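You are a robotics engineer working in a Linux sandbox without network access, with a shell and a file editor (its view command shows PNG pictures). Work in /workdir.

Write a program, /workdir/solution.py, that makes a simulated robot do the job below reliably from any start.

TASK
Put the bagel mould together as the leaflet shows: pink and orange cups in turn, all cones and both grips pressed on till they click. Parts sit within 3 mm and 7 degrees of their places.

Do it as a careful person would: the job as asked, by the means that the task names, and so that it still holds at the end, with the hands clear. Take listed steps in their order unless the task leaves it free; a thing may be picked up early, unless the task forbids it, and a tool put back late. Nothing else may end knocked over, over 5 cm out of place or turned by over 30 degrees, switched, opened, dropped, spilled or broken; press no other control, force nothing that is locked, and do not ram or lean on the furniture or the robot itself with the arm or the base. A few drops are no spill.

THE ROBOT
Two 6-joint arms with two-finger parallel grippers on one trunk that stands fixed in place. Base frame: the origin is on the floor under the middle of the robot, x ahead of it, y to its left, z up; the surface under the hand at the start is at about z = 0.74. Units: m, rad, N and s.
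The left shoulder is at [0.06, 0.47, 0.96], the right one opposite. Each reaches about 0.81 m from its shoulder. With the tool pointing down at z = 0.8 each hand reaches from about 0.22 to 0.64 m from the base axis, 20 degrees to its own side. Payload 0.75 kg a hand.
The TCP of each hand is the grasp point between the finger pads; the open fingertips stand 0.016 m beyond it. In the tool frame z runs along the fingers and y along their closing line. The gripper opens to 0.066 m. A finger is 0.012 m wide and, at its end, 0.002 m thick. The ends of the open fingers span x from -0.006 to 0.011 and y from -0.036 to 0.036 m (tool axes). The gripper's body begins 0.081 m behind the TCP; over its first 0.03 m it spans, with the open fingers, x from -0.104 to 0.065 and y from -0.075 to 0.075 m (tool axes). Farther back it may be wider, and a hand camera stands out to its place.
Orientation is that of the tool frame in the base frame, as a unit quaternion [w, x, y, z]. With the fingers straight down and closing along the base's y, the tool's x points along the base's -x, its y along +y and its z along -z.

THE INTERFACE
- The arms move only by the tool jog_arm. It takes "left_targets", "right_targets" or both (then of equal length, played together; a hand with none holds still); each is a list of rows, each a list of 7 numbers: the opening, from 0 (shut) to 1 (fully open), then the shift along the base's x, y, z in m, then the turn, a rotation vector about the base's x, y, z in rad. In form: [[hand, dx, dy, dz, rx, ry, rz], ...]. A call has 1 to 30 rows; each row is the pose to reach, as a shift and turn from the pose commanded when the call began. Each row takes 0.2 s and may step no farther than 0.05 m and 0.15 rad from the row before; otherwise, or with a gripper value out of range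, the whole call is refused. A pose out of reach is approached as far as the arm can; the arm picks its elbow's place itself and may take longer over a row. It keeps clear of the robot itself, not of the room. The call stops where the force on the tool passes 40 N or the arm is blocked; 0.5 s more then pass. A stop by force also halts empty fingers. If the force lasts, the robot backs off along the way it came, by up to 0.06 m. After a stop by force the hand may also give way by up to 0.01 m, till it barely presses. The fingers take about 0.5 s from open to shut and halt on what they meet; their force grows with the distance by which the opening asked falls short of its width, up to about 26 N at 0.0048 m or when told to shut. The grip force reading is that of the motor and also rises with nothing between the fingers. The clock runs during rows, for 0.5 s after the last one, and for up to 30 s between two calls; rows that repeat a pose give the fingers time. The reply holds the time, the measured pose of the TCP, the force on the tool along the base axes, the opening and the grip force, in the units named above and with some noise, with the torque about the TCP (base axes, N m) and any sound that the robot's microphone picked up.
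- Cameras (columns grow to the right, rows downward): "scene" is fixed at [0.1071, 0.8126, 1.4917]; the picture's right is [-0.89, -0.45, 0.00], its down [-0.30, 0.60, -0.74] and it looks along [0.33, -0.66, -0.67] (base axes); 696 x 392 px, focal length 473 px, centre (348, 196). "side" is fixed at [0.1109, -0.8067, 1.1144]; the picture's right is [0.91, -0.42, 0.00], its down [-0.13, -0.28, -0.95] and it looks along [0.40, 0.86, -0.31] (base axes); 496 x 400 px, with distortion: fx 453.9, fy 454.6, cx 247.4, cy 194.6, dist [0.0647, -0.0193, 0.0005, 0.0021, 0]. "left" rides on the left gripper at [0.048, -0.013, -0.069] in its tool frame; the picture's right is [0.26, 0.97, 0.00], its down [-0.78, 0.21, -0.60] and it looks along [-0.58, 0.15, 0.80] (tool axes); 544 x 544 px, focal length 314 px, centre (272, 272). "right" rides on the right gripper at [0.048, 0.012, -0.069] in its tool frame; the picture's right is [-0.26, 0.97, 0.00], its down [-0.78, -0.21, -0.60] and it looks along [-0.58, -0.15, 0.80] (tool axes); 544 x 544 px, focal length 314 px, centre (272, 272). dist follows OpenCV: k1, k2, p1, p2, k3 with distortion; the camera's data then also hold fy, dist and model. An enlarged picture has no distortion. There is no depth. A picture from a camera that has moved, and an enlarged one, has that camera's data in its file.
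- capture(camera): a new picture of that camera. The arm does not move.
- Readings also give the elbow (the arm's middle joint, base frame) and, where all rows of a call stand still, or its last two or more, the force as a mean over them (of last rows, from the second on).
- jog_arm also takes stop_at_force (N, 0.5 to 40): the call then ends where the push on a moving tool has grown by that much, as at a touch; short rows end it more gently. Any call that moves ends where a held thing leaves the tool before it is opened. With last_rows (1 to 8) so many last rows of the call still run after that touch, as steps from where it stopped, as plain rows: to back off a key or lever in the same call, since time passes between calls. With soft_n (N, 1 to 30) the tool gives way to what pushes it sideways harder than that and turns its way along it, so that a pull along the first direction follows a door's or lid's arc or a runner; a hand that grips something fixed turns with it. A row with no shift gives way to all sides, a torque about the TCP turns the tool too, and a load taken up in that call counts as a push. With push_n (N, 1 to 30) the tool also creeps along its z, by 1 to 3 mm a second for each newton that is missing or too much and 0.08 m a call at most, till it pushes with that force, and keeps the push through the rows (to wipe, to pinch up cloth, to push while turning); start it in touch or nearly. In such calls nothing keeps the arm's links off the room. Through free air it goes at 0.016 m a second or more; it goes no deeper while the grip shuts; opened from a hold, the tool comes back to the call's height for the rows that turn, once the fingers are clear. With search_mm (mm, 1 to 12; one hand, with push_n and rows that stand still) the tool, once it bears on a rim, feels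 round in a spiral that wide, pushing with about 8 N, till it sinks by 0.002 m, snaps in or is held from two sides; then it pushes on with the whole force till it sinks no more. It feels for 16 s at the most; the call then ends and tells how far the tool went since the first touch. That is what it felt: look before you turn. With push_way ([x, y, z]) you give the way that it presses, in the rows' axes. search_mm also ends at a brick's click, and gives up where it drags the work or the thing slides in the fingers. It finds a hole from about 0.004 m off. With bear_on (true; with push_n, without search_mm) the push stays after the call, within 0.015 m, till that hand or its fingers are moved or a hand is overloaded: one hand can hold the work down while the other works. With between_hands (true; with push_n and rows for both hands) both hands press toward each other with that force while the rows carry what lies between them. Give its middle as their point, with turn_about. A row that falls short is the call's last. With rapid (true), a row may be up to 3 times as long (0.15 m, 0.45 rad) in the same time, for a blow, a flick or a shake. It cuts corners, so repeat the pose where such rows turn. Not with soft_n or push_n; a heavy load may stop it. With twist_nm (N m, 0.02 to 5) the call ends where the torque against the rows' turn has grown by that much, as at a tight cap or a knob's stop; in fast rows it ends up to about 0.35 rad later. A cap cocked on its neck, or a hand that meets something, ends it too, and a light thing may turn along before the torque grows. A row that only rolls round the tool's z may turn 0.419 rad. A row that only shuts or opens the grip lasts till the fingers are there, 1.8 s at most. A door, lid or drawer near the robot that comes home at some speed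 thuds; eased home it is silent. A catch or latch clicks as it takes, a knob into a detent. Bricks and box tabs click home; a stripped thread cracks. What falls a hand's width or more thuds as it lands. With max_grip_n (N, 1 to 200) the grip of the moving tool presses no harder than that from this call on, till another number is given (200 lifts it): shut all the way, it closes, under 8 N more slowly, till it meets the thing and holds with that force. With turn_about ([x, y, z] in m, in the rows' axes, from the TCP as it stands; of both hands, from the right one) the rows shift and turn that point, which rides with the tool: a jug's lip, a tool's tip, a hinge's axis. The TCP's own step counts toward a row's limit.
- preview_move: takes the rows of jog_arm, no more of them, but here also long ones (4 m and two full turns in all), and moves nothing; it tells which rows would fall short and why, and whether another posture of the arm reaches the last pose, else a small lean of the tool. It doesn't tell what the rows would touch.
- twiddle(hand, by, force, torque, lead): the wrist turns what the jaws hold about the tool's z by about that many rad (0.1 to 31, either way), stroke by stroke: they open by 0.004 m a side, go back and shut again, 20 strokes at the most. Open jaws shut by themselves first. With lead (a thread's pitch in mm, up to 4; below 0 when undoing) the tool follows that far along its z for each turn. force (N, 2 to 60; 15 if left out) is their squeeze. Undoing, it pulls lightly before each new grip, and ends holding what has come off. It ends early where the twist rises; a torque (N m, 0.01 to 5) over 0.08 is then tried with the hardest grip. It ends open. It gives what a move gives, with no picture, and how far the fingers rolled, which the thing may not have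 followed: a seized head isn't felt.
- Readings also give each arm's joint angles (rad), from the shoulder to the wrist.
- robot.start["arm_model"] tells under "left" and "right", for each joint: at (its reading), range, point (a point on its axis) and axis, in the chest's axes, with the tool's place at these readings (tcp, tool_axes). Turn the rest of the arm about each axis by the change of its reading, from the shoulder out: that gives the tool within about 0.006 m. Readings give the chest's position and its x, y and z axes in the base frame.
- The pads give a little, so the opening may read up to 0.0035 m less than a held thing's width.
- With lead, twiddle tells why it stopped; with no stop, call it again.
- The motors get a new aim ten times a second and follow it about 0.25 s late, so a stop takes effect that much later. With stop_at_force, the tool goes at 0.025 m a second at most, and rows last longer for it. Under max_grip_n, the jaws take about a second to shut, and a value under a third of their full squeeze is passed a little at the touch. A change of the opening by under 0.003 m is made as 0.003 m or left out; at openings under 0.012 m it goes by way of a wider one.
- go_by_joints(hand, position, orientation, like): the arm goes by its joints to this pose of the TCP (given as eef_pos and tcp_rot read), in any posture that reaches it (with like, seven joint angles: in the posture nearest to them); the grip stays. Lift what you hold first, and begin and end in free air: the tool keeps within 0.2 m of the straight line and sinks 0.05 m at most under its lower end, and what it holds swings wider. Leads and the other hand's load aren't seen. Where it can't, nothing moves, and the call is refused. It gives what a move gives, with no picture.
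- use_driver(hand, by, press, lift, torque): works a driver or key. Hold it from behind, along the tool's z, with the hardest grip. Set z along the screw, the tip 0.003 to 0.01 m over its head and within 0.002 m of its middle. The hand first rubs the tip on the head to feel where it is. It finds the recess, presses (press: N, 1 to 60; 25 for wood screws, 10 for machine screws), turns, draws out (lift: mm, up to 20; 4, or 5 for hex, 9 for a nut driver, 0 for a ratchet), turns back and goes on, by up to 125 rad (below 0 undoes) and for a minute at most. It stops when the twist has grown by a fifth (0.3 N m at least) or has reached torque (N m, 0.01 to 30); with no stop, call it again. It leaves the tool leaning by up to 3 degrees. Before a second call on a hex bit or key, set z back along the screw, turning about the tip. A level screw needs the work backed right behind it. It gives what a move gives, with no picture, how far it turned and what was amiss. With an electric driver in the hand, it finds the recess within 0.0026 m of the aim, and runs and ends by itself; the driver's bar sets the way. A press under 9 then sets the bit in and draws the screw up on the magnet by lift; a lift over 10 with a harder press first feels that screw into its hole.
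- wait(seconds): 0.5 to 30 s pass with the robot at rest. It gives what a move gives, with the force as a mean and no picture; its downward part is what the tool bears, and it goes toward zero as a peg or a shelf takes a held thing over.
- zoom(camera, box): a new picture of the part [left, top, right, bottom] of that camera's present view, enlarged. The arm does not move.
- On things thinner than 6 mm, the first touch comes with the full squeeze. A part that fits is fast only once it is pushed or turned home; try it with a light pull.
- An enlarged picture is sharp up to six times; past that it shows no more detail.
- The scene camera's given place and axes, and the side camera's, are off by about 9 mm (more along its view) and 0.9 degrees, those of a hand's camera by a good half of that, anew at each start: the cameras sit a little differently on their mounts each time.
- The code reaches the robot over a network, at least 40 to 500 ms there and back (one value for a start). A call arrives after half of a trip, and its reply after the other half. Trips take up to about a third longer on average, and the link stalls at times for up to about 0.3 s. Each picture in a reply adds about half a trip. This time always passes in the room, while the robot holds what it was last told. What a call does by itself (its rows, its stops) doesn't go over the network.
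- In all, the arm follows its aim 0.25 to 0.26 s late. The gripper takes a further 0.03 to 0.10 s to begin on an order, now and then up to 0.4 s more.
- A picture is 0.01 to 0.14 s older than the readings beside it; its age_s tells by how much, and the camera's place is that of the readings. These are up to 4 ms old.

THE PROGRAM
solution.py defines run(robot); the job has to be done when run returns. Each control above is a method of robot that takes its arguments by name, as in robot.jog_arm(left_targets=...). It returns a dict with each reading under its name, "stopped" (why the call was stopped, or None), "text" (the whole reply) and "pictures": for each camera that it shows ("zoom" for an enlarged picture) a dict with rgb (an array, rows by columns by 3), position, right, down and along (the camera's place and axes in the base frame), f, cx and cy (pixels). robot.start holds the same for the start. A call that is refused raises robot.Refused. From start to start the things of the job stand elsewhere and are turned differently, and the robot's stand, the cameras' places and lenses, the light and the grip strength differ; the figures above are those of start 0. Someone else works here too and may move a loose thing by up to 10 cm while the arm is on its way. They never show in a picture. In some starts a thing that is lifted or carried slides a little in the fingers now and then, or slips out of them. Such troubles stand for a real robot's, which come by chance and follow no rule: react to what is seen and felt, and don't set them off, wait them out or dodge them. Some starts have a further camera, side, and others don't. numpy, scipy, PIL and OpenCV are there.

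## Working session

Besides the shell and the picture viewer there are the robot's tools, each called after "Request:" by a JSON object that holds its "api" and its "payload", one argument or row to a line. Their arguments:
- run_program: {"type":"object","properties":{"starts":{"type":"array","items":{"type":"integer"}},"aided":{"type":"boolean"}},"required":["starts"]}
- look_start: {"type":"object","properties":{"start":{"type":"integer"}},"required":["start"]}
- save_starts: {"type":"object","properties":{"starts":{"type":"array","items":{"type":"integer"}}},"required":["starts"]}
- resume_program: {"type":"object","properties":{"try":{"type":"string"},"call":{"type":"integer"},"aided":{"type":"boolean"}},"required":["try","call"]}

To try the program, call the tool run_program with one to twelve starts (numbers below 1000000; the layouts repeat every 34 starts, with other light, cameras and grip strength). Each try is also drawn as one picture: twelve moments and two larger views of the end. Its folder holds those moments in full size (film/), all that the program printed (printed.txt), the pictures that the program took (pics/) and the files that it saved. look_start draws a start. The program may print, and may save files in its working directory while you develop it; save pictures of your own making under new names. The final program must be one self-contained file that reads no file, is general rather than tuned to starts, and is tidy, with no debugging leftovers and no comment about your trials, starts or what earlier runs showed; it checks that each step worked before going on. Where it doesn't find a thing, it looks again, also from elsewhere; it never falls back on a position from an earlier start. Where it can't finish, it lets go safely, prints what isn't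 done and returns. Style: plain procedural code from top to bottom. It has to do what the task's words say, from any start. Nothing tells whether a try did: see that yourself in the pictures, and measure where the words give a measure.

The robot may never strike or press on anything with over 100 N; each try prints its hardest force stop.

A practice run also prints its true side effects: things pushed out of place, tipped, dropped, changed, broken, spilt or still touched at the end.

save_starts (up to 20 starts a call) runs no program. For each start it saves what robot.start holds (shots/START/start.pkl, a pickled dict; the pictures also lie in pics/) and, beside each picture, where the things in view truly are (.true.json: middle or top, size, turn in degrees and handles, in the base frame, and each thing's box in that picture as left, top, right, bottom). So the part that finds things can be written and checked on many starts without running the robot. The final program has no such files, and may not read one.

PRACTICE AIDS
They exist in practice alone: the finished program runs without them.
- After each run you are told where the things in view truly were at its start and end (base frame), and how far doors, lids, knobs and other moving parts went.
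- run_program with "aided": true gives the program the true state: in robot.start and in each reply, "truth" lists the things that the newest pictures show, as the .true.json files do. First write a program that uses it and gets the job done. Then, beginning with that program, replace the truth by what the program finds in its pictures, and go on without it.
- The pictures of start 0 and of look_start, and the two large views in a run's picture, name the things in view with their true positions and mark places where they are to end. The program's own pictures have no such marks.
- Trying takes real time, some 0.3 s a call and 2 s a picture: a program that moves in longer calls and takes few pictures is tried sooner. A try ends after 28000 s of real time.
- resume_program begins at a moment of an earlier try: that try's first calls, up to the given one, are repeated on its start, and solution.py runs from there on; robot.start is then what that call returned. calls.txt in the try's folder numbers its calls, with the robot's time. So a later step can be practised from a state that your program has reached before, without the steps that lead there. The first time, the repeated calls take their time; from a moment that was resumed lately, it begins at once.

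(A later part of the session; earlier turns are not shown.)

Request:
{"api": "run_program", "payload": {
  "starts": [0,3,6,10,12,14,18,25,27,30],
  "aided": true
}}

```text
start 0: the program ran to its end; ended at 130 s after 59 calls; force stops 1, the hardest at 41 N; side effects: none; picture: runs/007_start0/film.png
truly, at the start (base frame, m): mould frame middle [0.58, 0.071, 0.753], turned -98.0 degrees; pink ring cup middle [0.322, 0.358, 0.754], turned -102.0 degrees; orange ring cup middle [0.727, 0.446, 0.754], turned 180.0 degrees; pink ring cup middle [0.482, 0.409, 0.754], turned 108.0 degrees; orange ring cup middle [0.611, 0.548, 0.754], turned -124.0 degrees; pink ring cup middle [0.43, 0.316, 0.754], turned 93.0 degrees; orange ring cup middle [0.389, 0.161, 0.754], turned -56.0 degrees; centre cone middle [0.594, -0.199, 0.748], turned 176.0 degrees; centre cone middle [0.437, -0.007, 0.748], turned -77.0 degrees; centre cone middle [0.418, -0.389, 0.748], turned -95.0 degrees; centre cone middle [0.564, -0.294, 0.748], turned 112.0 degrees; centre cone middle [0.533, -0.139, 0.748], turned -27.0 degrees; centre cone middle [0.592, -0.13, 0.748], turned -12.0 degrees; end grip middle [0.36, 0.008, 0.748], turned -5.0 degrees; end grip middle [0.703, -0.28, 0.748], turned 70.0 degrees
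truly, at the end (base frame, m): mould frame middle [0.58, 0.071, 0.753], turned -98.0 degrees; pink ring cup middle [0.322, 0.358, 0.754], turned -102.0 degrees; orange ring cup middle [0.727, 0.446, 0.754], turned 180.0 degrees; pink ring cup middle [0.482, 0.409, 0.754], turned 108.0 degrees; orange ring cup middle [0.611, 0.548, 0.754], turned -124.0 degrees; pink ring cup middle [0.43, 0.316, 0.754], turned 93.0 degrees; orange ring cup middle [0.389, 0.161, 0.754], turned -56.0 degrees; centre cone middle [0.594, -0.199, 0.748], turned 176.0 degrees; centre cone middle [0.437, -0.007, 0.748], turned -77.0 degrees; centre cone middle [0.418, -0.389, 0.748], turned -95.0 degrees; centre cone middle [0.564, -0.294, 0.748], turned 112.0 degrees; centre cone middle [0.533, -0.139, 0.748], turned -27.0 degrees; centre cone middle [0.592, -0.13, 0.748], turned -12.0 degrees; end grip middle [0.33, 0.098, 0.748], turned 0.0 degrees; end grip middle [0.703, -0.28, 0.748], turned 70.0 degrees
right 3 0.92
left 3 0.78
sightings 2
[0.1 0.1] [0.581 0.072 0.758]
left [0.1 1.2 0.6 0.5 0.4] [0.583 0.07  0.758]
right [0.9 1.2 0.6 0.5 0.3 0.9] [0.581 0.068 0.758]
miss [ 1.1 -4.4 -1.6] [ -6.   6.  -3. -10.   1.  -7.]
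miss [-3.3  0.1 -3.2] [ 0.  5.  7.  0. -3. -6.]
miss [ 0.2 -1.2  0.7] [  0.  -2.  -2. -14.   7.   9.]
miss [1.9 1.6 3.2] [ -4.   4. -20.  15.  12.  -6.]
miss [-1.8  0.7 -2. ] [  2.   3.   1.   2.   3. -11.]
settle True 1 [-0.1 -0.2  0.4  3.  -1.6  2.3] lean 0.0 q [0.79 0.86 1.22 0.03 1.05 2.62]
0.004 tool [-0.4 -0.5  4.4] F [1.1, 0.4, 1.8] dcmd [ 0.  7.  0.  0. -8. -0.] dq [-0.  6.  3.  0. -9. -0.] None
0.008 tool [-0.7 -0.6  2.4] F [0.2, -1.8, 10.6] dcmd [  0.  15.   0.   0. -15.  -1.] dq [  0.   9.   4.   0. -14.  -0.] None
0.012 tool [-0.5 -0.5  2.4] F [-3.8, -5.4, 15.1] dcmd [  0.  23.  -0.   0. -23.  -1.] dq [  0.   8.   6.   0. -16.  -0.] None
0.018 tool [-0.4 -0.4  2.2] F [-8.2, -10.7, 24.3] dcmd [  0.  34.  -1.   1. -34.  -1.] dq [  0.   9.   5.   0. -16.  -0.] None
0.026 tool [-0.5  0.6  2.3] F [-10.5, -10.6, 23.0] dcmd [  0.  50.  -2.   1. -48.  -2.] dq [  2.  10.   3.  -0. -17.  -3.] stopped in row 2 (right hand): the force on the tool passed its limit at 41 N (the readings are from after the stop); the commanded pose is now the measured one
miss [-1.   3.6 -7.2] [ -6.  14.   5.   3.  -4. -15.]
miss [ 0.5 -4.2  3.2] [  2.  -2. -14.  12.   6.  -8.]
real 152 in calls 149 calls 59 cpu 4

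start 3: the program ran to its end; ended at 143 s after 71 calls; force stops 1, the hardest at 40 N; side effects: none; picture: runs/007_start3/film.png
truly, at the start (base frame, m): mould frame middle [0.481, 0.082, 0.753], turned 178.0 degrees; pink ring cup middle [0.33, 0.279, 0.754], turned 141.0 degrees; orange ring cup middle [0.617, 0.429, 0.754], turned 101.0 degrees; pink ring cup middle [0.448, 0.318, 0.754], turned -118.0 degrees; orange ring cup middle [0.459, 0.524, 0.754], turned 72.0 degrees; pink ring cup middle [0.614, 0.561, 0.754], turned 59.0 degrees; orange ring cup middle [0.36, 0.507, 0.754], turned 161.0 degrees; centre cone middle [0.362, -0.123, 0.748], turned -32.0 degrees; centre cone middle [0.549, -0.089, 0.748], turned 71.0 degrees; centre cone middle [0.31, -0.061, 0.748], turned -161.0 degrees; centre cone middle [0.282, 0.003, 0.748], turned 7.0 degrees; centre cone middle [0.427, -0.142, 0.748], turned -157.0 degrees; centre cone middle [0.497, -0.167, 0.748], turned 72.0 degrees; end grip middle [0.489, -0.084, 0.748], turned -13.0 degrees; end grip middle [0.303, -0.225, 0.748], turned -146.0 degrees; leaflet middle [0.776, 0.061, 0.873], turned -88.0 degrees
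truly, at the end (base frame, m): mould frame middle [0.481, 0.082, 0.753], turned 178.0 degrees; pink ring cup middle [0.33, 0.279, 0.754], turned 141.0 degrees; orange ring cup middle [0.617, 0.429, 0.754], turned 101.0 degrees; pink ring cup middle [0.448, 0.318, 0.754], turned -118.0 degrees; orange ring cup middle [0.459, 0.524, 0.754], turned 72.0 degrees; pink ring cup middle [0.614, 0.561, 0.754], turned 59.0 degrees; orange ring cup middle [0.36, 0.507, 0.754], turned 161.0 degrees; centre cone middle [0.362, -0.123, 0.748], turned -32.0 degrees; centre cone middle [0.549, -0.089, 0.748], turned 71.0 degrees; centre cone middle [0.31, -0.061, 0.748], turned -161.0 degrees; centre cone middle [0.282, 0.003, 0.748], turned 7.0 degrees; centre cone middle [0.427, -0.142, 0.748], turned -157.0 degrees; centre cone middle [0.497, -0.167, 0.748], turned 72.0 degrees; end grip middle [0.489, -0.084, 0.748], turned -13.0 degrees; end grip middle [0.303, -0.225, 0.748], turned -146.0 degrees; pumpkin seed jar middle [0.455, -0.83, 0.778], turned -80.0 degrees
right 3 0.9
left 3 0.81
sightings 2
[0.1 0.2] [0.473 0.084 0.758]
left [0.1 2.5 1.7 0.8 0.9 2.3 0.6] [0.476 0.084 0.758]
right [0.7 2.5 1.7 0.8 0.9 2.3 0.6 1.3 0.5] [0.476 0.084 0.758]
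miss [ 0.5 -1.2  2.4] [-1. -9.  9. -8. -4.  4.]
miss [-0.4 -0.6 -0.4] [ 2. -3.  5. -6. -4.  3.]
miss [0.9 1.5 0.6] [ 2.  2. -6.  1.  3.  3.]
miss [-3.1 -2.6 -3.5] [ 1.  2.  4.  8.  9. -8.]
miss [1.4 0.3 1.2] [  4.   5. -22. -31.  15.  33.]
settle False 5 [2.6 0.3 1.3 5.1 1.8 5.2] lean 0.4 q [0.21 0.75 1.53 0.44 0.56 2.2 ]
0.004 tool [1.7 0.5 6.1] F [-5.4, -1.3, 1.7] dcmd [ 0.  9. -1.  5. -7. -6.] dq [ 1.  7. -2. -2.  0.  2.] None
0.008 tool [1.6 0.9 2.7] F [-4.9, -1.8, 2.8] dcmd [  0.  17.  -1.  11. -15. -13.] dq [ 1. 15. -5.  6. -1. -5.] None
0.012 tool [2.5 1.2 3. ] F [-9.1, -3.5, 8.7] dcmd [  0.  26.  -2.  16. -22. -19.] dq [  0.  16.  -7.   9.  -3. -10.] None
0.018 tool [3.2 1.4 2.4] F [-15.2, -5.6, 16.1] dcmd [  0.  39.  -4.  25. -32. -29.] dq [ -1.  19.  -8.  19.  -6. -22.] None
0.026 tool [4.8 1.8 2. ] F [-22.9, -8.5, 27.1] dcmd [  0.  57.  -7.  37. -46. -43.] dq [ -2.  21.  -9.  29. -14. -34.] None
0.036 tool [6.2 1.2 2.8] F [-2.1, -0.2, 5.1] dcmd [  0.  80. -11.  51. -62. -60.] dq [ -3.  21. -11.  32. -16. -31.] stopped in row 2 (right hand): the force on the tool passed its limit at 40 N (the readings are from after the stop); the commanded pose is now the measured one
miss [-0.5 -1.2 -3.5] [ 5.  8.  1. -6. -6.  7.]
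miss [-1.5  1.1 -1.2] [  1.  -0.   2. -13.  -2.  10.]
real 161 in calls 158 calls 71 cpu 4

start 6: the program ran to its end; ended at 128 s after 66 calls; force stops 0; side effects: none; picture: runs/007_start6/film.png
truly, at the start (base frame, m): mould frame middle [0.495, -0.069, 0.753], turned -90.0 degrees; pink ring cup middle [0.323, 0.176, 0.754], turned -25.0 degrees; orange ring cup middle [0.531, 0.184, 0.754], turned 179.0 degrees; pink ring cup middle [0.435, 0.156, 0.754], turned -15.0 degrees; orange ring cup middle [0.324, 0.046, 0.754], turned -158.0 degrees; pink ring cup middle [0.681, 0.268, 0.754], turned 92.0 degrees; orange ring cup middle [0.338, 0.347, 0.754], turned -52.0 degrees; centre cone middle [0.484, -0.494, 0.748], turned -153.0 degrees; centre cone middle [0.63, -0.482, 0.748], turned -97.0 degrees; centre cone middle [0.409, -0.314, 0.748], turned 18.0 degrees; centre cone middle [0.563, -0.279, 0.748], turned -2.0 degrees; centre cone middle [0.297, -0.1, 0.748], turned -3.0 degrees; centre cone middle [0.326, -0.285, 0.748], turned -107.0 degrees; end grip middle [0.35, -0.172, 0.748], turned -78.0 degrees; end grip middle [0.481, -0.412, 0.748], turned 100.0 degrees
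truly, at the end (base frame, m): mould frame middle [0.495, -0.069, 0.753], turned -90.0 degrees; pink ring cup middle [0.323, 0.176, 0.754], turned -25.0 degrees; orange ring cup middle [0.531, 0.184, 0.754], turned 179.0 degrees; pink ring cup middle [0.435, 0.156, 0.754], turned -15.0 degrees; orange ring cup middle [0.324, 0.046, 0.754], turned -158.0 degrees; pink ring cup middle [0.681, 0.268, 0.754], turned 92.0 degrees; orange ring cup middle [0.338, 0.347, 0.754], turned -52.0 degrees; centre cone middle [0.484, -0.494, 0.748], turned -153.0 degrees; centre cone middle [0.63, -0.482, 0.748], turned -97.0 degrees; centre cone middle [0.409, -0.314, 0.748], turned 18.0 degrees; centre cone middle [0.563, -0.279, 0.748], turned -2.0 degrees; centre cone middle [0.297, -0.1, 0.748], turned -3.0 degrees; centre cone middle [0.326, -0.285, 0.748], turned -107.0 degrees; end grip middle [0.35, -0.172, 0.748], turned -78.0 degrees; end grip middle [0.481, -0.412, 0.748], turned 100.0 degrees
right 3 0.93
left 3 0.78
sightings 2
[0.3 0.2] [ 0.491 -0.065  0.758]
left [0.3 1.6 1. ] [ 0.489 -0.068  0.758]
right [1.7 1.6 1.  1.1 1.  1.  0.9 1.8] [ 0.487 -0.071  0.758]
miss [-0.8  2.4 14.7] [  2. -36.  -3.  31.  21. -32.]
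miss [ 3.1 -1.1  3.5] [ -5. -16.  12.  -3. -14.  -5.]
miss [-1.6 -1.1  0. ] [-3.  0.  3.  0.  5. -4.]
miss [-1.4  1.9 -1.4] [ 5.  2.  2. -3. -5. 11.]
miss [-0.4 -2.  -1.5] [-1.  5. -5. -8.  8.  4.]
settle True 2 [ 0.2  0.2 -0.4 -3.1  6.5 -0.2] lean 0.0 q [ 0.22  0.87  1.2  -0.01  1.02  2.75]
0.004 tool [0.2 0.1 3.5] F [1.5, 0.1, 2.0] dcmd [ 0.  7.  0. -0. -8.  0.] dq [ -0.   5.   5.   0. -14.  -0.] None
0.008 tool [0.3 0.1 1.3] F [-0.9, 0.2, 7.8] dcmd [  0.  15.   0.  -0. -15.   0.] dq [ -0.  10.   4.   0. -18.  -0.] None
0.012 tool [0.4 0.1 1.1] F [-5.1, -1.2, 12.5] dcmd [  0.  23.  -0.  -0. -23.   0.] dq [  1.  10.   4.  -2. -18.   2.] None
0.018 tool [0.5 0.1 0.8] F [-10.7, -3.6, 19.2] dcmd [  0.  34.  -1.  -0. -33.   1.] dq [  0.  11.   4.  -2. -19.   2.] None
0.026 tool [0.6 0.3 0.4] F [-18.6, -5.0, 28.1] dcmd [  0.  50.  -2.  -1. -48.   1.] dq [  1.  11.   5.  -2. -22.   2.] None
miss [-2.2  0.7 -4.5] [-0.  9.  1.  3.  3. -6.]
miss [ 1.2 -1.6  2.6] [-1. -4. -4.  2. -2. -3.]
real 153 in calls 149 calls 66 cpu 4

start 10: the program ran to its end; ended at 115 s after 59 calls; force stops 0; side effects: none; picture: runs/007_start10/film.png
truly, at the start (base frame, m): mould frame middle [0.585, -0.05, 0.753], turned -92.0 degrees; pink ring cup middle [0.37, 0.19, 0.754], turned 46.0 degrees; orange ring cup middle [0.642, 0.192, 0.754], turned -34.0 degrees; pink ring cup middle [0.599, 0.41, 0.754], turned -11.0 degrees; orange ring cup middle [0.512, 0.189, 0.754], turned 3.0 degrees; pink ring cup middle [0.41, 0.295, 0.754], turned 32.0 degrees; orange ring cup middle [0.412, 0.03, 0.754], turned -178.0 degrees; centre cone middle [0.43, -0.301, 0.748], turned 167.0 degrees; centre cone middle [0.447, -0.105, 0.748], turned -23.0 degrees; centre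 cone middle [0.439, -0.182, 0.748], turned -73.0 degrees; centre cone middle [0.555, -0.414, 0.748], turned 45.0 degrees; centre cone middle [0.706, -0.393, 0.748], turned 104.0 degrees; centre cone middle [0.341, -0.079, 0.748], turned 129.0 degrees; end grip middle [0.604, -0.323, 0.748], turned -3.0 degrees; end grip middle [0.64, -0.504, 0.748], turned -78.0 degrees
truly, at the end (base frame, m): mould frame middle [0.585, -0.05, 0.753], turned -92.0 degrees; pink ring cup middle [0.37, 0.19, 0.754], turned 46.0 degrees; orange ring cup middle [0.642, 0.192, 0.754], turned -34.0 degrees; pink ring cup middle [0.599, 0.41, 0.754], turned -11.0 degrees; orange ring cup middle [0.512, 0.189, 0.754], turned 3.0 degrees; pink ring cup middle [0.41, 0.295, 0.754], turned 32.0 degrees; orange ring cup middle [0.412, 0.03, 0.754], turned -178.0 degrees; centre cone middle [0.43, -0.301, 0.748], turned 167.0 degrees; centre cone middle [0.447, -0.105, 0.748], turned -23.0 degrees; centre cone middle [0.439, -0.182, 0.748], turned -73.0 degrees; centre cone middle [0.555, -0.414, 0.748], turned 45.0 degrees; centre cone middle [0.706, -0.393, 0.748], turned 104.0 degrees; centre cone middle [0.341, -0.079, 0.748], turned 129.0 degrees; end grip middle [0.604, -0.323, 0.748], turned -3.0 degrees; end grip middle [0.64, -0.504, 0.748], turned -78.0 degrees
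right 3 0.9
left 3 0.76
sightings 2
[0.1 0.2] [ 0.584 -0.054  0.758]
left [0.1 0.7 1.1] [ 0.584 -0.056  0.758]
right [1.  0.9 1.3 1.1 0.4] [ 0.584 -0.056  0.758]
miss [ 0.4 -1.1 -2.1] [-4.  4. -0.  3. -4. -8.]
miss [-0.7 -0.4  0.8] [ 1. -9. 13. -3. -9. -2.]
miss [ 0.6 -1.7  1.3] [-2. -2. -2. -4.  3. -1.]
miss [-1.9  2.2 -2.8] [ 6.  8. -6. -1.  7. 10.]
miss [ 0.4 -0.7  1. ] [ 0. -1. -4. -8.  4.  3.]
settle True 5 [ -2.1   0.5  -1.8 -10.2  13.5  -2.4] lean 0.0 q [0.39 0.87 1.21 0.03 1.06 2.64]
0.004 tool [-2.5  0.5  3.8] F [0.5, 0.3, 0.9] dcmd [ 0.  7.  0.  0. -8. -0.] dq [ 0.  3.  2.  0. -6. -0.] None
0.008 tool [-2.1  0.5  1. ] F [-0.6, 0.1, 6.8] dcmd [  0.  15.   0.   0. -15.  -1.] dq [ -0.   8.   4.   1. -16.  -1.] None
0.012 tool [-2.   0.5  0.9] F [-3.6, -1.6, 10.6] dcmd [  0.  23.  -0.   0. -23.  -1.] dq [ -0.   8.   4.   1. -16.  -1.] None
0.018 tool [-1.8  0.6  0.6] F [-7.0, -3.9, 20.3] dcmd [  0.  34.  -1.   1. -33.  -1.] dq [ -0.   8.   5.   1. -19.  -3.] None
0.026 tool [-1.8  0.5  0.4] F [-14.0, -7.3, 28.3] dcmd [  0.  50.  -3.   1. -48.  -2.] dq [ -0.   8.   5.   1. -20.  -3.] None
miss [1.2 2.7 0.3] [ -5.  -2.   2.  -6.  -0. -11.]
miss [-3.1 -0.2 -0.1] [ 2. -4.  2. 18.  0. -7.]
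real 134 in calls 132 calls 59 cpu 4

start 12: the program ran to its end; ended at 130 s after 70 calls; force stops 1, the hardest at 40 N; side effects: none; picture: runs/007_start12/film.png
truly, at the start (base frame, m): mould frame middle [0.476, 0.068, 0.753], turned 93.0 degrees; pink ring cup middle [0.375, 0.291, 0.754], turned -27.0 degrees; orange ring cup middle [0.609, 0.305, 0.754], turned 12.0 degrees; pink ring cup middle [0.416, 0.433, 0.754], turned -143.0 degrees; orange ring cup middle [0.483, 0.294, 0.754], turned 175.0 degrees; pink ring cup middle [0.715, 0.456, 0.754], turned -161.0 degrees; orange ring cup middle [0.617, 0.405, 0.754], turned 115.0 degrees; centre cone middle [0.306, -0.29, 0.748], turned 39.0 degrees; centre cone middle [0.451, -0.138, 0.748], turned -165.0 degrees; centre cone middle [0.458, -0.256, 0.748], turned 29.0 degrees; centre cone middle [0.474, -0.385, 0.748], turned 116.0 degrees; centre cone middle [0.392, -0.268, 0.748], turned -48.0 degrees; centre cone middle [0.543, -0.238, 0.748], turned -120.0 degrees; end grip middle [0.323, 0.046, 0.748], turned -117.0 degrees; end grip middle [0.336, -0.354, 0.748], turned -115.0 degrees
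truly, at the end (base frame, m): mould frame middle [0.476, 0.068, 0.753], turned 93.0 degrees; pink ring cup middle [0.375, 0.291, 0.754], turned -27.0 degrees; orange ring cup middle [0.609, 0.305, 0.754], turned 12.0 degrees; pink ring cup middle [0.416, 0.433, 0.754], turned -143.0 degrees; orange ring cup middle [0.483, 0.294, 0.754], turned 175.0 degrees; pink ring cup middle [0.715, 0.456, 0.754], turned -161.0 degrees; orange ring cup middle [0.617, 0.405, 0.754], turned 115.0 degrees; centre cone middle [0.306, -0.29, 0.748], turned 39.0 degrees; centre cone middle [0.451, -0.138, 0.748], turned -165.0 degrees; centre cone middle [0.458, -0.256, 0.748], turned 29.0 degrees; centre cone middle [0.474, -0.385, 0.748], turned 116.0 degrees; centre cone middle [0.392, -0.268, 0.748], turned -48.0 degrees; centre cone middle [0.543, -0.238, 0.748], turned -120.0 degrees; end grip middle [0.323, 0.046, 0.748], turned -117.0 degrees; end grip middle [0.336, -0.354, 0.748], turned -115.0 degrees
right 3 0.92
left 3 0.88
sightings 2
[0.5 0.3] [0.481 0.076 0.758]
left [0.6 1.  1.1 1.4 1.4 0.5 2.4] [0.478 0.072 0.758]
right [1.8 1.  1.1 1.4 1.4 0.5 2.4 1.9 0.7] [0.476 0.07  0.758]
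miss [0.2 0.5 1.5] [ 2. -2. -1. -4.  2.  4.]
miss [-0.1 -2.9  1.7] [-4. -9.  7. -8. -3.  2.]
miss [ 1.4 -0.4 -4.3] [ -3.  14. -14.  -3.   8.  -1.]
miss [-1.1  3.7  3.1] [  3.   0. -13.  14.  11.  -1.]
miss [-1.2 -1.5  0.5] [ -0.  -8.  14.  -0.  -7. -15.]
settle True 5 [-0.6  0.3 -4.5 -6.6 -1.4 -2.9] lean 0.0 q [ 0.28  0.9   1.17 -0.07  1.06  2.7 ]
0.004 tool [-0.3 -0.1  3.4] F [-8.4, -1.5, 7.6] dcmd [ 0.  8. -0. -0. -7.  1.] dq [-1.  1. -1.  0.  0. -1.] None
0.008 tool [ 0.2 -0.1  3.2] F [-15.9, -3.3, 13.5] dcmd [  0.  15.  -1.  -1. -15.   1.] dq [-1.  2. -2.  0. -2. -1.] None
0.012 tool [0.7 0.1 3.3] F [-16.0, -3.4, 17.9] dcmd [  0.  23.  -1.  -1. -22.   2.] dq [-1.  3. -6.  0.  1.  1.] None
0.018 tool [1.2 0.1 3.1] F [-20.9, -5.7, 24.5] dcmd [  0.  35.  -2.  -1. -32.   2.] dq [-1.  5. -9.  0.  1.  1.] None
0.026 tool [ 2.7 -0.3  3.3] F [-5.6, -1.4, 11.4] dcmd [  0.  51.  -5.  -2. -46.   4.] dq [-4.  4. -7.  3. -7. -3.] stopped in row 2 (right hand): the force on the tool passed its limit at 40 N (the readings are from after the stop); the commanded pose is now the measured one
miss [-3.9 -0.1 -4.4] [  2.   5.   9.   1.  -1. -10.]
miss [ 4.   0.4 -1. ] [ -9.   4.  -6.  -2. -12.  -5.]
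real 146 in calls 144 calls 70 cpu 4

start 14: the program ran to its end; ended at 104 s after 61 calls; force stops 1, the hardest at 40 N; side effects: none; picture: runs/007_start14/film.png
truly, at the start (base frame, m): mould frame middle [0.603, 0.147, 0.753], turned 97.0 degrees; pink ring cup middle [0.39, 0.222, 0.754], turned -93.0 degrees; orange ring cup middle [0.663, 0.421, 0.754], turned 119.0 degrees; pink ring cup middle [0.372, 0.356, 0.754], turned -145.0 degrees; orange ring cup middle [0.498, 0.451, 0.754], turned 33.0 degrees; pink ring cup middle [0.619, 0.527, 0.754], turned -5.0 degrees; orange ring cup middle [0.359, 0.475, 0.754], turned -108.0 degrees; centre cone middle [0.364, 0.106, 0.748], turned 122.0 degrees; centre cone middle [0.672, -0.19, 0.748], turned 75.0 degrees; centre cone middle [0.399, 0.028, 0.748], turned 53.0 degrees; centre cone middle [0.301, 0.06, 0.748], turned 135.0 degrees; centre cone middle [0.455, 0.111, 0.748], turned 18.0 degrees; centre cone middle [0.439, -0.345, 0.748], turned 80.0 degrees; end grip middle [0.439, -0.199, 0.748], turned 78.0 degrees; end grip middle [0.411, -0.067, 0.748], turned 136.0 degrees
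truly, at the end (base frame, m): mould frame middle [0.603, 0.147, 0.753], turned 97.0 degrees; pink ring cup middle [0.39, 0.222, 0.754], turned -93.0 degrees; orange ring cup middle [0.663, 0.421, 0.754], turned 119.0 degrees; pink ring cup middle [0.372, 0.356, 0.754], turned -145.0 degrees; orange ring cup middle [0.498, 0.451, 0.754], turned 33.0 degrees; pink ring cup middle [0.619, 0.527, 0.754], turned -5.0 degrees; orange ring cup middle [0.359, 0.475, 0.754], turned -108.0 degrees; centre cone middle [0.364, 0.106, 0.748], turned 122.0 degrees; centre cone middle [0.672, -0.19, 0.748], turned 75.0 degrees; centre cone middle [0.399, 0.028, 0.748], turned 53.0 degrees; centre cone middle [0.301, 0.06, 0.748], turned 135.0 degrees; centre cone middle [0.455, 0.111, 0.748], turned 18.0 degrees; centre cone middle [0.439, -0.345, 0.748], turned 80.0 degrees; end grip middle [0.439, -0.199, 0.748], turned 78.0 degrees; end grip middle [0.411, -0.067, 0.748], turned 136.0 degrees; pumpkin seed jar middle [0.505, -0.78, 0.778], turned -80.0 degrees
right 3 0.76
left 3 0.73
sightings 2
[0.3 0.1] [0.595 0.159 0.758]
left [0.3 0.9 0.8 0.5 1.1 0.7 0.9] [0.596 0.156 0.758]
right [0.9 0.9 0.8 0.5 1.1 0.7 0.9 1.2] [0.594 0.153 0.758]
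miss [3.3 0.8 2. ] [  0.  -0. -11.  -2.   2.  -3.]
miss [-3.4 -0.  -2.4] [ 3. -0. 11. -2. -8.  8.]
miss [ 0.2 -1.5 -1.1] [-3.  3. -1.  3.  3.  2.]
settle True 5 [ 0.9  1.   1.9  0.3  1.1 -5.9] lean 0.0 q [ 0.33  0.92  1.1  -0.08  1.1   2.64]
0.004 tool [-0.1  0.7  6.5] F [-7.3, -2.3, 1.5] dcmd [ 0.  7.  1. -0. -8.  1.] dq [ 0.  7. -2. -1.  1.  1.] None
0.008 tool [2.  1.4 5. ] F [-1.5, -0.5, 1.4] dcmd [  0.  14.   1.  -1. -15.   1.] dq [  1.  10.  -3.  -2. -12.   3.] None
0.012 tool [1.8 1.2 1.9] F [-2.3, -0.9, 2.2] dcmd [  0.  21.   1.  -1. -22.   2.] dq [  1.  15.  -1.  -3. -18.   3.] None
0.018 tool [2.2 1.1 0.9] F [-7.1, -2.5, 10.2] dcmd [  0.  33.   1.  -2. -33.   3.] dq [  1.  17.  -1.  -5. -22.   4.] None
0.026 tool [2.4 1.1 0.6] F [-16.4, -6.0, 19.6] dcmd [  0.  48.  -0.  -2. -47.   5.] dq [  1.  18.  -2.  -5. -22.   4.] None
0.036 tool [ 4.6 -0.   1. ] F [-6.2, -1.5, 12.3] dcmd [  0.  67.  -3.  -3. -64.   6.] dq [ -8.  19.  -6.  14. -26.   6.] stopped in row 2 (right hand): the force on the tool passed its limit at 40 N (the readings are from after the stop); the commanded pose is now the measured one
miss [ 0.3 -0.1 -4.3] [  4.  13.  -4. -11.  -2.   8.]
miss [-0.5  0.1  0.6] [ 2. -4.  1. -8. -2.  7.]
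real 124 in calls 121 calls 61 cpu 4

start 18: the program ran to its end; ended at 146 s after 72 calls; force stops 1, the hardest at 43 N; side effects: none; picture: runs/007_start18/film.png
truly, at the start (base frame, m): mould frame middle [0.501, -0.012, 0.753], turned 118.0 degrees; pink ring cup middle [0.414, 0.242, 0.754], turned -93.0 degrees; orange ring cup middle [0.467, 0.412, 0.754], turned -87.0 degrees; pink ring cup middle [0.705, 0.26, 0.754], turned -4.0 degrees; orange ring cup middle [0.521, 0.239, 0.754], turned 78.0 degrees; pink ring cup middle [0.681, 0.364, 0.754], turned -76.0 degrees; orange ring cup middle [0.375, 0.347, 0.754], turned -125.0 degrees; centre cone middle [0.705, -0.16, 0.748], turned -139.0 degrees; centre cone middle [0.354, -0.509, 0.748], turned -54.0 degrees; centre cone middle [0.348, -0.298, 0.748], turned 59.0 degrees; centre cone middle [0.578, -0.42, 0.748], turned -140.0 degrees; centre cone middle [0.328, -0.24, 0.748], turned -60.0 degrees; centre cone middle [0.481, -0.247, 0.748], turned 160.0 degrees; end grip middle [0.441, -0.31, 0.748], turned -125.0 degrees; end grip middle [0.447, -0.393, 0.748], turned -35.0 degrees
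truly, at the end (base frame, m): mould frame middle [0.501, -0.012, 0.753], turned 118.0 degrees; pink ring cup middle [0.414, 0.242, 0.754], turned -93.0 degrees; orange ring cup middle [0.467, 0.412, 0.754], turned -87.0 degrees; pink ring cup middle [0.705, 0.26, 0.754], turned -4.0 degrees; orange ring cup middle [0.521, 0.239, 0.754], turned 78.0 degrees; pink ring cup middle [0.681, 0.364, 0.754], turned -76.0 degrees; orange ring cup middle [0.375, 0.347, 0.754], turned -125.0 degrees; centre cone middle [0.705, -0.16, 0.748], turned -139.0 degrees; centre cone middle [0.354, -0.509, 0.748], turned -54.0 degrees; centre cone middle [0.348, -0.298, 0.748], turned 59.0 degrees; centre cone middle [0.578, -0.42, 0.748], turned -140.0 degrees; centre cone middle [0.328, -0.24, 0.748], turned -60.0 degrees; centre cone middle [0.481, -0.247, 0.748], turned 160.0 degrees; end grip middle [0.441, -0.31, 0.748], turned -125.0 degrees; end grip middle [0.447, -0.393, 0.748], turned -35.0 degrees
right 3 0.93
left 3 0.83
sightings 2
[0.3 0.2] [ 0.498 -0.014  0.758]
left [0.3 2.2 0.7 0.7 2.  0.9] [ 0.496 -0.012  0.758]
right [1.4 2.5 0.8 0.6 1.9 1.  1.3 1.  1.2 0.7] [ 0.496 -0.014  0.758]
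miss [0.4 0.2 0.2] [-0. -0.  0. -2. -2.  3.]
miss [ 1.4 -0.6  3.1] [-1. -7.  1. -3. -1. -4.]
miss [-2.3 -0.3 -3.2] [-0.  5.  6.  2. -2. -1.]
miss [0.4 0.9 1.5] [ 0. -1. -4.  2.  3. -2.]
miss [ 1.9 -1.2  1.5] [ -3.   3. -14.  -8.  11.   6.]
settle True 5 [-0.3 -0.1 -1.5  1.8  5.8 -3.5] lean 0.0 q [0.3  0.93 1.1  0.05 1.09 2.64]
0.004 tool [-0.4 -0.1  4.3] F [-1.1, -0.6, 0.7] dcmd [ 0.  7.  0.  0. -7. -0.] dq [ 0.  4.  1.  0. -4. -0.] None
0.008 tool [-0.  -0.3  1.4] F [-2.3, 0.1, 6.5] dcmd [  0.  15.   0.   0. -15.  -1.] dq [ -1.   9.   1.   1. -12.  -1.] None
0.012 tool [ 0.2 -0.3  1.2] F [-3.2, -1.7, 14.6] dcmd [  0.  22.  -0.   1. -22.  -1.] dq [ -2.   9.   2.   3. -15.  -4.] None
0.018 tool [ 0.3 -0.3  1. ] F [-9.9, -2.7, 20.1] dcmd [  0.  34.  -1.   1. -32.  -2.] dq [ -1.   8.   5.   1. -18.  -2.] None
0.026 tool [ 0.4 -0.2  1. ] F [-17.5, -5.2, 27.5] dcmd [  0.  49.  -3.   1. -46.  -3.] dq [ -1.   8.   4.   1. -18.  -2.] None
0.036 tool [0.7 1.  1.5] F [-10.7, -2.6, 9.7] dcmd [  0.  69.  -7.   2. -62.  -4.] dq [  3.  10.  -3.  -4. -12.  -2.] stopped in row 2 (right hand): the force on the tool passed its limit at 43 N (the readings are from after the stop); the commanded pose is now the measured one
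miss [ 0.3  1.3 -3.6] [ -3.   4.   6.  -1. -12.  -1.]
miss [-0.  -0.1 -0.3] [ 3.  0. -2. -8. -1.  3.]
real 159 in calls 157 calls 72 cpu 4

start 25: the program ran to its end; ended at 123 s after 66 calls; force stops 1, the hardest at 40 N; side effects: none; picture: runs/007_start25/film.png
truly, at the start (base frame, m): mould frame middle [0.513, -0.122, 0.753], turned -88.0 degrees; pink ring cup middle [0.52, 0.098, 0.754], turned 22.0 degrees; orange ring cup middle [0.342, 0.065, 0.754], turned 0.0 degrees; pink ring cup middle [0.525, 0.364, 0.754], turned 72.0 degrees; orange ring cup middle [0.412, 0.159, 0.754], turned -98.0 degrees; pink ring cup middle [0.626, 0.142, 0.754], turned -116.0 degrees; orange ring cup middle [0.328, 0.16, 0.754], turned 180.0 degrees; centre cone middle [0.663, -0.203, 0.748], turned -168.0 degrees; centre cone middle [0.544, -0.518, 0.748], turned 68.0 degrees; centre cone middle [0.673, -0.294, 0.748], turned 11.0 degrees; centre cone middle [0.346, -0.529, 0.748], turned 99.0 degrees; centre cone middle [0.422, -0.347, 0.748], turned -46.0 degrees; centre cone middle [0.362, -0.344, 0.748], turned -84.0 degrees; end grip middle [0.417, -0.419, 0.748], turned -67.0 degrees; end grip middle [0.669, -0.362, 0.748], turned 159.0 degrees
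truly, at the end (base frame, m): mould frame middle [0.513, -0.122, 0.753], turned -88.0 degrees; pink ring cup middle [0.52, 0.098, 0.754], turned 22.0 degrees; orange ring cup middle [0.342, 0.065, 0.754], turned 0.0 degrees; pink ring cup middle [0.525, 0.364, 0.754], turned 72.0 degrees; orange ring cup middle [0.412, 0.159, 0.754], turned -98.0 degrees; pink ring cup middle [0.626, 0.142, 0.754], turned -116.0 degrees; orange ring cup middle [0.328, 0.16, 0.754], turned 180.0 degrees; centre cone middle [0.663, -0.203, 0.748], turned -168.0 degrees; centre cone middle [0.544, -0.518, 0.748], turned 68.0 degrees; centre cone middle [0.673, -0.294, 0.748], turned 11.0 degrees; centre cone middle [0.346, -0.529, 0.748], turned 99.0 degrees; centre cone middle [0.422, -0.347, 0.748], turned -46.0 degrees; centre cone middle [0.362, -0.344, 0.748], turned -84.0 degrees; end grip middle [0.417, -0.419, 0.748], turned -67.0 degrees; end grip middle [0.669, -0.362, 0.748], turned 159.0 degrees
right 3 0.89
left 3 0.71
sightings 2
[0.  0.4] [ 0.516 -0.125  0.758]
left [0.1 3.2 0.7] [ 0.513 -0.12   0.758]
right [1.6 3.1 1.  1.2 0.3 0.9 0.4 1.6] [ 0.51  -0.119  0.758]
miss [-2.6  0.  -0.7] [ 0. -5. 13. -5. -7.  6.]
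miss [2.4 0.  1.7] [  3.   3. -15.  -5.   6.   5.]
miss [-0.5 -0.3 -2.3] [-2.  7. -1.  2. -1. -0.]
miss [ 0.1 -0.6  0.7] [-1. -0. -3.  1.  8.  1.]
miss [-1.3  0.2 -1.6] [ 3. -2.  7. -6. -6. -1.]
settle True 5 [-1.3  0.3 -1.9  4.4  3.   1.4] lean 0.4 q [0.16 0.72 1.59 0.47 0.55 2.15]
0.004 tool [-3.   0.1  1.9] F [-1.0, 0.2, 1.9] dcmd [ 0.  9. -1.  6. -7. -7.] dq [ 1.  8.  1. -3. -1.  3.] None
0.008 tool [-2.8  0.1  1.7] F [-8.4, -2.4, 8.7] dcmd [  0.  18.  -2.  12. -14. -15.] dq [-1.  8.  1.  8. -3. -8.] None
0.012 tool [-2.2  0.   1.6] F [-10.5, -2.8, 12.9] dcmd [  0.  27.  -3.  19. -22. -22.] dq [ -2.  10.  -1.  14.  -2. -17.] None
0.018 tool [-1.8  0.   1.4] F [-20.1, -6.0, 23.3] dcmd [  0.  41.  -5.  29. -32. -33.] dq [ -3.  11.  -1.  18.  -4. -21.] None
0.026 tool [-0.3  1.   1.9] F [0.8, 0.6, 0.1] dcmd [  0.  60.  -8.  42. -45. -49.] dq [ -3.  11.   0.  32. -13. -35.] stopped in row 2 (right hand): the force on the tool passed its limit at 40 N (the readings are from after the stop); the commanded pose is now the measured one
miss [-4.2  2.3 -6.6] [ -4.  13.   7.  12.   6. -12.]
miss [ 3.4 -2.3  2.1] [ -2.   2. -12.  -4.   2.  -6.]
real 145 in calls 142 calls 66 cpu 4

start 27: the program ran to its end; ended at 136 s after 70 calls; force stops 1, the hardest at 40 N; side effects: none; picture: runs/007_start27/film.png
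truly, at the start (base frame, m): mould frame middle [0.521, -0.057, 0.753], turned -92.0 degrees; pink ring cup middle [0.334, 0.052, 0.754], turned 77.0 degrees; orange ring cup middle [0.553, 0.399, 0.754], turned 163.0 degrees; pink ring cup middle [0.483, 0.285, 0.754], turned -103.0 degrees; orange ring cup middle [0.558, 0.167, 0.754], turned -112.0 degrees; pink ring cup middle [0.405, 0.418, 0.754], turned 137.0 degrees; orange ring cup middle [0.347, 0.2, 0.754], turned -24.0 degrees; centre cone middle [0.272, -0.249, 0.748], turned 76.0 degrees; centre cone middle [0.372, -0.484, 0.748], turned 160.0 degrees; centre cone middle [0.491, -0.31, 0.748], turned -90.0 degrees; centre cone middle [0.335, -0.196, 0.748], turned -132.0 degrees; centre cone middle [0.381, -0.018, 0.748], turned 22.0 degrees; centre cone middle [0.356, -0.256, 0.748], turned 153.0 degrees; end grip middle [0.372, -0.411, 0.748], turned -128.0 degrees; end grip middle [0.455, -0.426, 0.748], turned 153.0 degrees
truly, at the end (base frame, m): mould frame middle [0.521, -0.057, 0.753], turned -92.0 degrees; pink ring cup middle [0.334, 0.052, 0.754], turned 77.0 degrees; orange ring cup middle [0.553, 0.399, 0.754], turned 163.0 degrees; pink ring cup middle [0.483, 0.285, 0.754], turned -103.0 degrees; orange ring cup middle [0.558, 0.167, 0.754], turned -112.0 degrees; pink ring cup middle [0.405, 0.418, 0.754], turned 137.0 degrees; orange ring cup middle [0.347, 0.2, 0.754], turned -24.0 degrees; centre cone middle [0.272, -0.249, 0.748], turned 76.0 degrees; centre cone middle [0.372, -0.484, 0.748], turned 160.0 degrees; centre cone middle [0.491, -0.31, 0.748], turned -90.0 degrees; centre cone middle [0.335, -0.196, 0.748], turned -132.0 degrees; centre cone middle [0.381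, -0.018, 0.748], turned 22.0 degrees; centre cone middle [0.356, -0.256, 0.748], turned 153.0 degrees; end grip middle [0.372, -0.411, 0.748], turned -128.0 degrees; end grip middle [0.455, -0.426, 0.748], turned 153.0 degrees
right 3 0.91
left 3 0.71
sightings 2
[0.2 0.1] [ 0.52  -0.063  0.758]
left [0.3 1.6 1.9 0.7] [ 0.517 -0.057  0.758]
right [1.8 1.6 1.9 0.8 1.1 0.5 0.6 1.  1.8] [ 0.517 -0.058  0.758]
miss [-1.6 -1.7 -1.7] [ -4.   1.   2.  16.  -0. -18.]
miss [1.9 0.3 1.7] [ 2. -5. -0. -4. -7.  3.]
miss [ 0.9 -0.1 -0.9] [-1.  5. -5.  3.  1. -1.]
miss [-3.7 -0.2  0.5] [ 3. -4.  2.  9. 15. -2.]
miss [ 0.5 -1.2 -1.8] [  1.   4.  -6. -12.   1.   4.]
settle True 5 [ 0.7 -0.7 -0.2  2.5 15.4  4. ] lean 0.4 q [0.2  0.75 1.52 0.48 0.58 2.21]
0.004 tool [-0.3 -0.7  4.3] F [-0.1, 0.1, 1.6] dcmd [ 0.  9. -1.  6. -7. -7.] dq [-0.  6.  3.  8. -7. -7.] None
0.008 tool [-0.1 -0.6  1. ] F [-1.9, -1.5, 5.1] dcmd [  0.  17.  -1.  12. -14. -14.] dq [ -0.  13.   4.  16. -16. -15.] None
0.012 tool [-0.  -0.5  0.8] F [-6.8, -2.2, 12.0] dcmd [  0.  26.  -2.  18. -21. -21.] dq [ -1.  13.   5.  19. -18. -19.] None
0.018 tool [ 0.2 -0.6  0.5] F [-18.5, -6.0, 22.3] dcmd [  0.  40.  -4.  27. -31. -32.] dq [ -2.  14.   5.  27. -19. -27.] None
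0.026 tool [0.1 0.4 1. ] F [-6.9, -2.6, 12.5] dcmd [  0.  58.  -7.  40. -44. -47.] dq [ -0.  14.   3.  26. -16. -37.] stopped in row 2 (right hand): the force on the tool passed its limit at 40 N (the readings are from after the stop); the commanded pose is now the measured one
miss [ 0.3 -0.  -2.5] [ 1.  7. -2. -4. -2.  5.]
miss [0.7 1.1 0.3] [-0. -1. -3. -9.  1.  3.]
real 156 in calls 153 calls 70 cpu 4

start 30: the program ran to its end; ended at 138 s after 76 calls; force stops 1, the hardest at 46 N; side effects: none; picture: runs/007_start30/film.png
truly, at the start (base frame, m): mould frame middle [0.461, 0.005, 0.753], turned 156.0 degrees; pink ring cup middle [0.302, 0.21, 0.754], turned -15.0 degrees; orange ring cup middle [0.707, 0.288, 0.754], turned -38.0 degrees; pink ring cup middle [0.417, 0.375, 0.754], turned -170.0 degrees; orange ring cup middle [0.434, 0.222, 0.754], turned -46.0 degrees; pink ring cup middle [0.61, 0.322, 0.754], turned -101.0 degrees; orange ring cup middle [0.299, 0.309, 0.754], turned -143.0 degrees; centre cone middle [0.304, -0.19, 0.748], turned -180.0 degrees; centre cone middle [0.312, -0.408, 0.748], turned -32.0 degrees; centre cone middle [0.413, -0.23, 0.748], turned -94.0 degrees; centre cone middle [0.529, -0.182, 0.748], turned 135.0 degrees; centre cone middle [0.34, -0.272, 0.748], turned -77.0 degrees; centre cone middle [0.63, -0.29, 0.748], turned 69.0 degrees; end grip middle [0.408, -0.295, 0.748], turned -117.0 degrees; end grip middle [0.737, -0.317, 0.748], turned -88.0 degrees
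truly, at the end (base frame, m): mould frame middle [0.461, 0.005, 0.753], turned 156.0 degrees; pink ring cup middle [0.302, 0.21, 0.754], turned -15.0 degrees; orange ring cup middle [0.707, 0.288, 0.754], turned -38.0 degrees; pink ring cup middle [0.417, 0.375, 0.754], turned -170.0 degrees; orange ring cup middle [0.434, 0.222, 0.754], turned -46.0 degrees; pink ring cup middle [0.61, 0.322, 0.754], turned -101.0 degrees; orange ring cup middle [0.299, 0.309, 0.754], turned -143.0 degrees; centre cone middle [0.304, -0.19, 0.748], turned -180.0 degrees; centre cone middle [0.312, -0.408, 0.748], turned -32.0 degrees; centre cone middle [0.413, -0.23, 0.748], turned -94.0 degrees; centre cone middle [0.529, -0.182, 0.748], turned 135.0 degrees; centre cone middle [0.34, -0.272, 0.748], turned -77.0 degrees; centre cone middle [0.63, -0.29, 0.748], turned 69.0 degrees; end grip middle [0.408, -0.295, 0.748], turned -117.0 degrees; end grip middle [0.737, -0.317, 0.748], turned -88.0 degrees
right 3 0.83
left 3 0.85
sightings 2
[0.3 0.2] [0.462 0.007 0.758]
left [0.3 1.6 2.4 0.5 0.5 2.4 1.6] [0.46  0.004 0.758]
right [1.8 1.7 2.3 0.5 0.4 2.3 1.6 0.9 1.1 1.2 0.8 0.8] [0.463 0.005 0.758]
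miss [ 0.3 -2.7 -3.2] [ -8.   2.   9.  -2. -16.   1.]
miss [0.3 0.8 0.6] [ 4. -0. -5. -7.  3.  5.]
miss [0.6 0.  0.7] [-1. -2.  1.  2. -1. -2.]
miss [-1.5 -0.4 -0.3] [ 1.  2. -4.  7. 10.  0.]
miss [ 2.1 -0.3  0.8] [-2. -0. -4. -6.  0.  0.]
settle True 5 [ -0.2  -0.7  -1.2   6.2  11.6 -10.2] lean 0.0 q [ 0.21  0.88  1.2  -0.01  1.05  2.57]
0.004 tool [ 1.4 -0.4  6.1] F [-5.1, -1.2, 1.4] dcmd [ 0.  7.  0. -0. -8.  0.] dq [ -1.   0.   2.   2. -12.  -1.] None
0.008 tool [ 1.8 -0.6  3.8] F [-11.7, -2.2, 7.1] dcmd [  0.  15.   0.  -0. -15.   0.] dq [ -1.   6.  -1.   2. -15.  -2.] None
0.012 tool [ 2.1 -0.6  3.7] F [-9.2, -1.8, 9.8] dcmd [  0.  22.   0.  -0. -23.   0.] dq [ -1.   7.  -2.   2. -14.  -0.] None
0.018 tool [ 2.3 -0.6  3.4] F [-15.3, -3.5, 16.2] dcmd [  0.  34.  -1.  -0. -33.   0.] dq [ -1.   8.  -4.   2. -14.  -0.] None
0.026 tool [ 2.5 -0.7  2.9] F [-24.5, -6.3, 26.5] dcmd [  0.  50.  -2.  -0. -48.   0.] dq [ -1.   8.  -2.   0. -18.   2.] None
0.036 tool [ 3.  -0.8  3.2] F [-13.6, -2.4, 16.1] dcmd [  0.  70.  -5.  -0. -65.   0.] dq [ -2.   9.  -5.   2. -16.  10.] stopped in row 2 (right hand): the force on the tool passed its limit at 46 N (the readings are from after the stop); the commanded pose is now the measured one
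miss [-3.5  1.8 -6.8] [  9.  15.   6. -17.   2.  19.]
miss [ 2.3 -0.4  1.9] [-2.  0. -8.  1.  5.  1.]
real 157 in calls 154 calls 76 cpu 4
```

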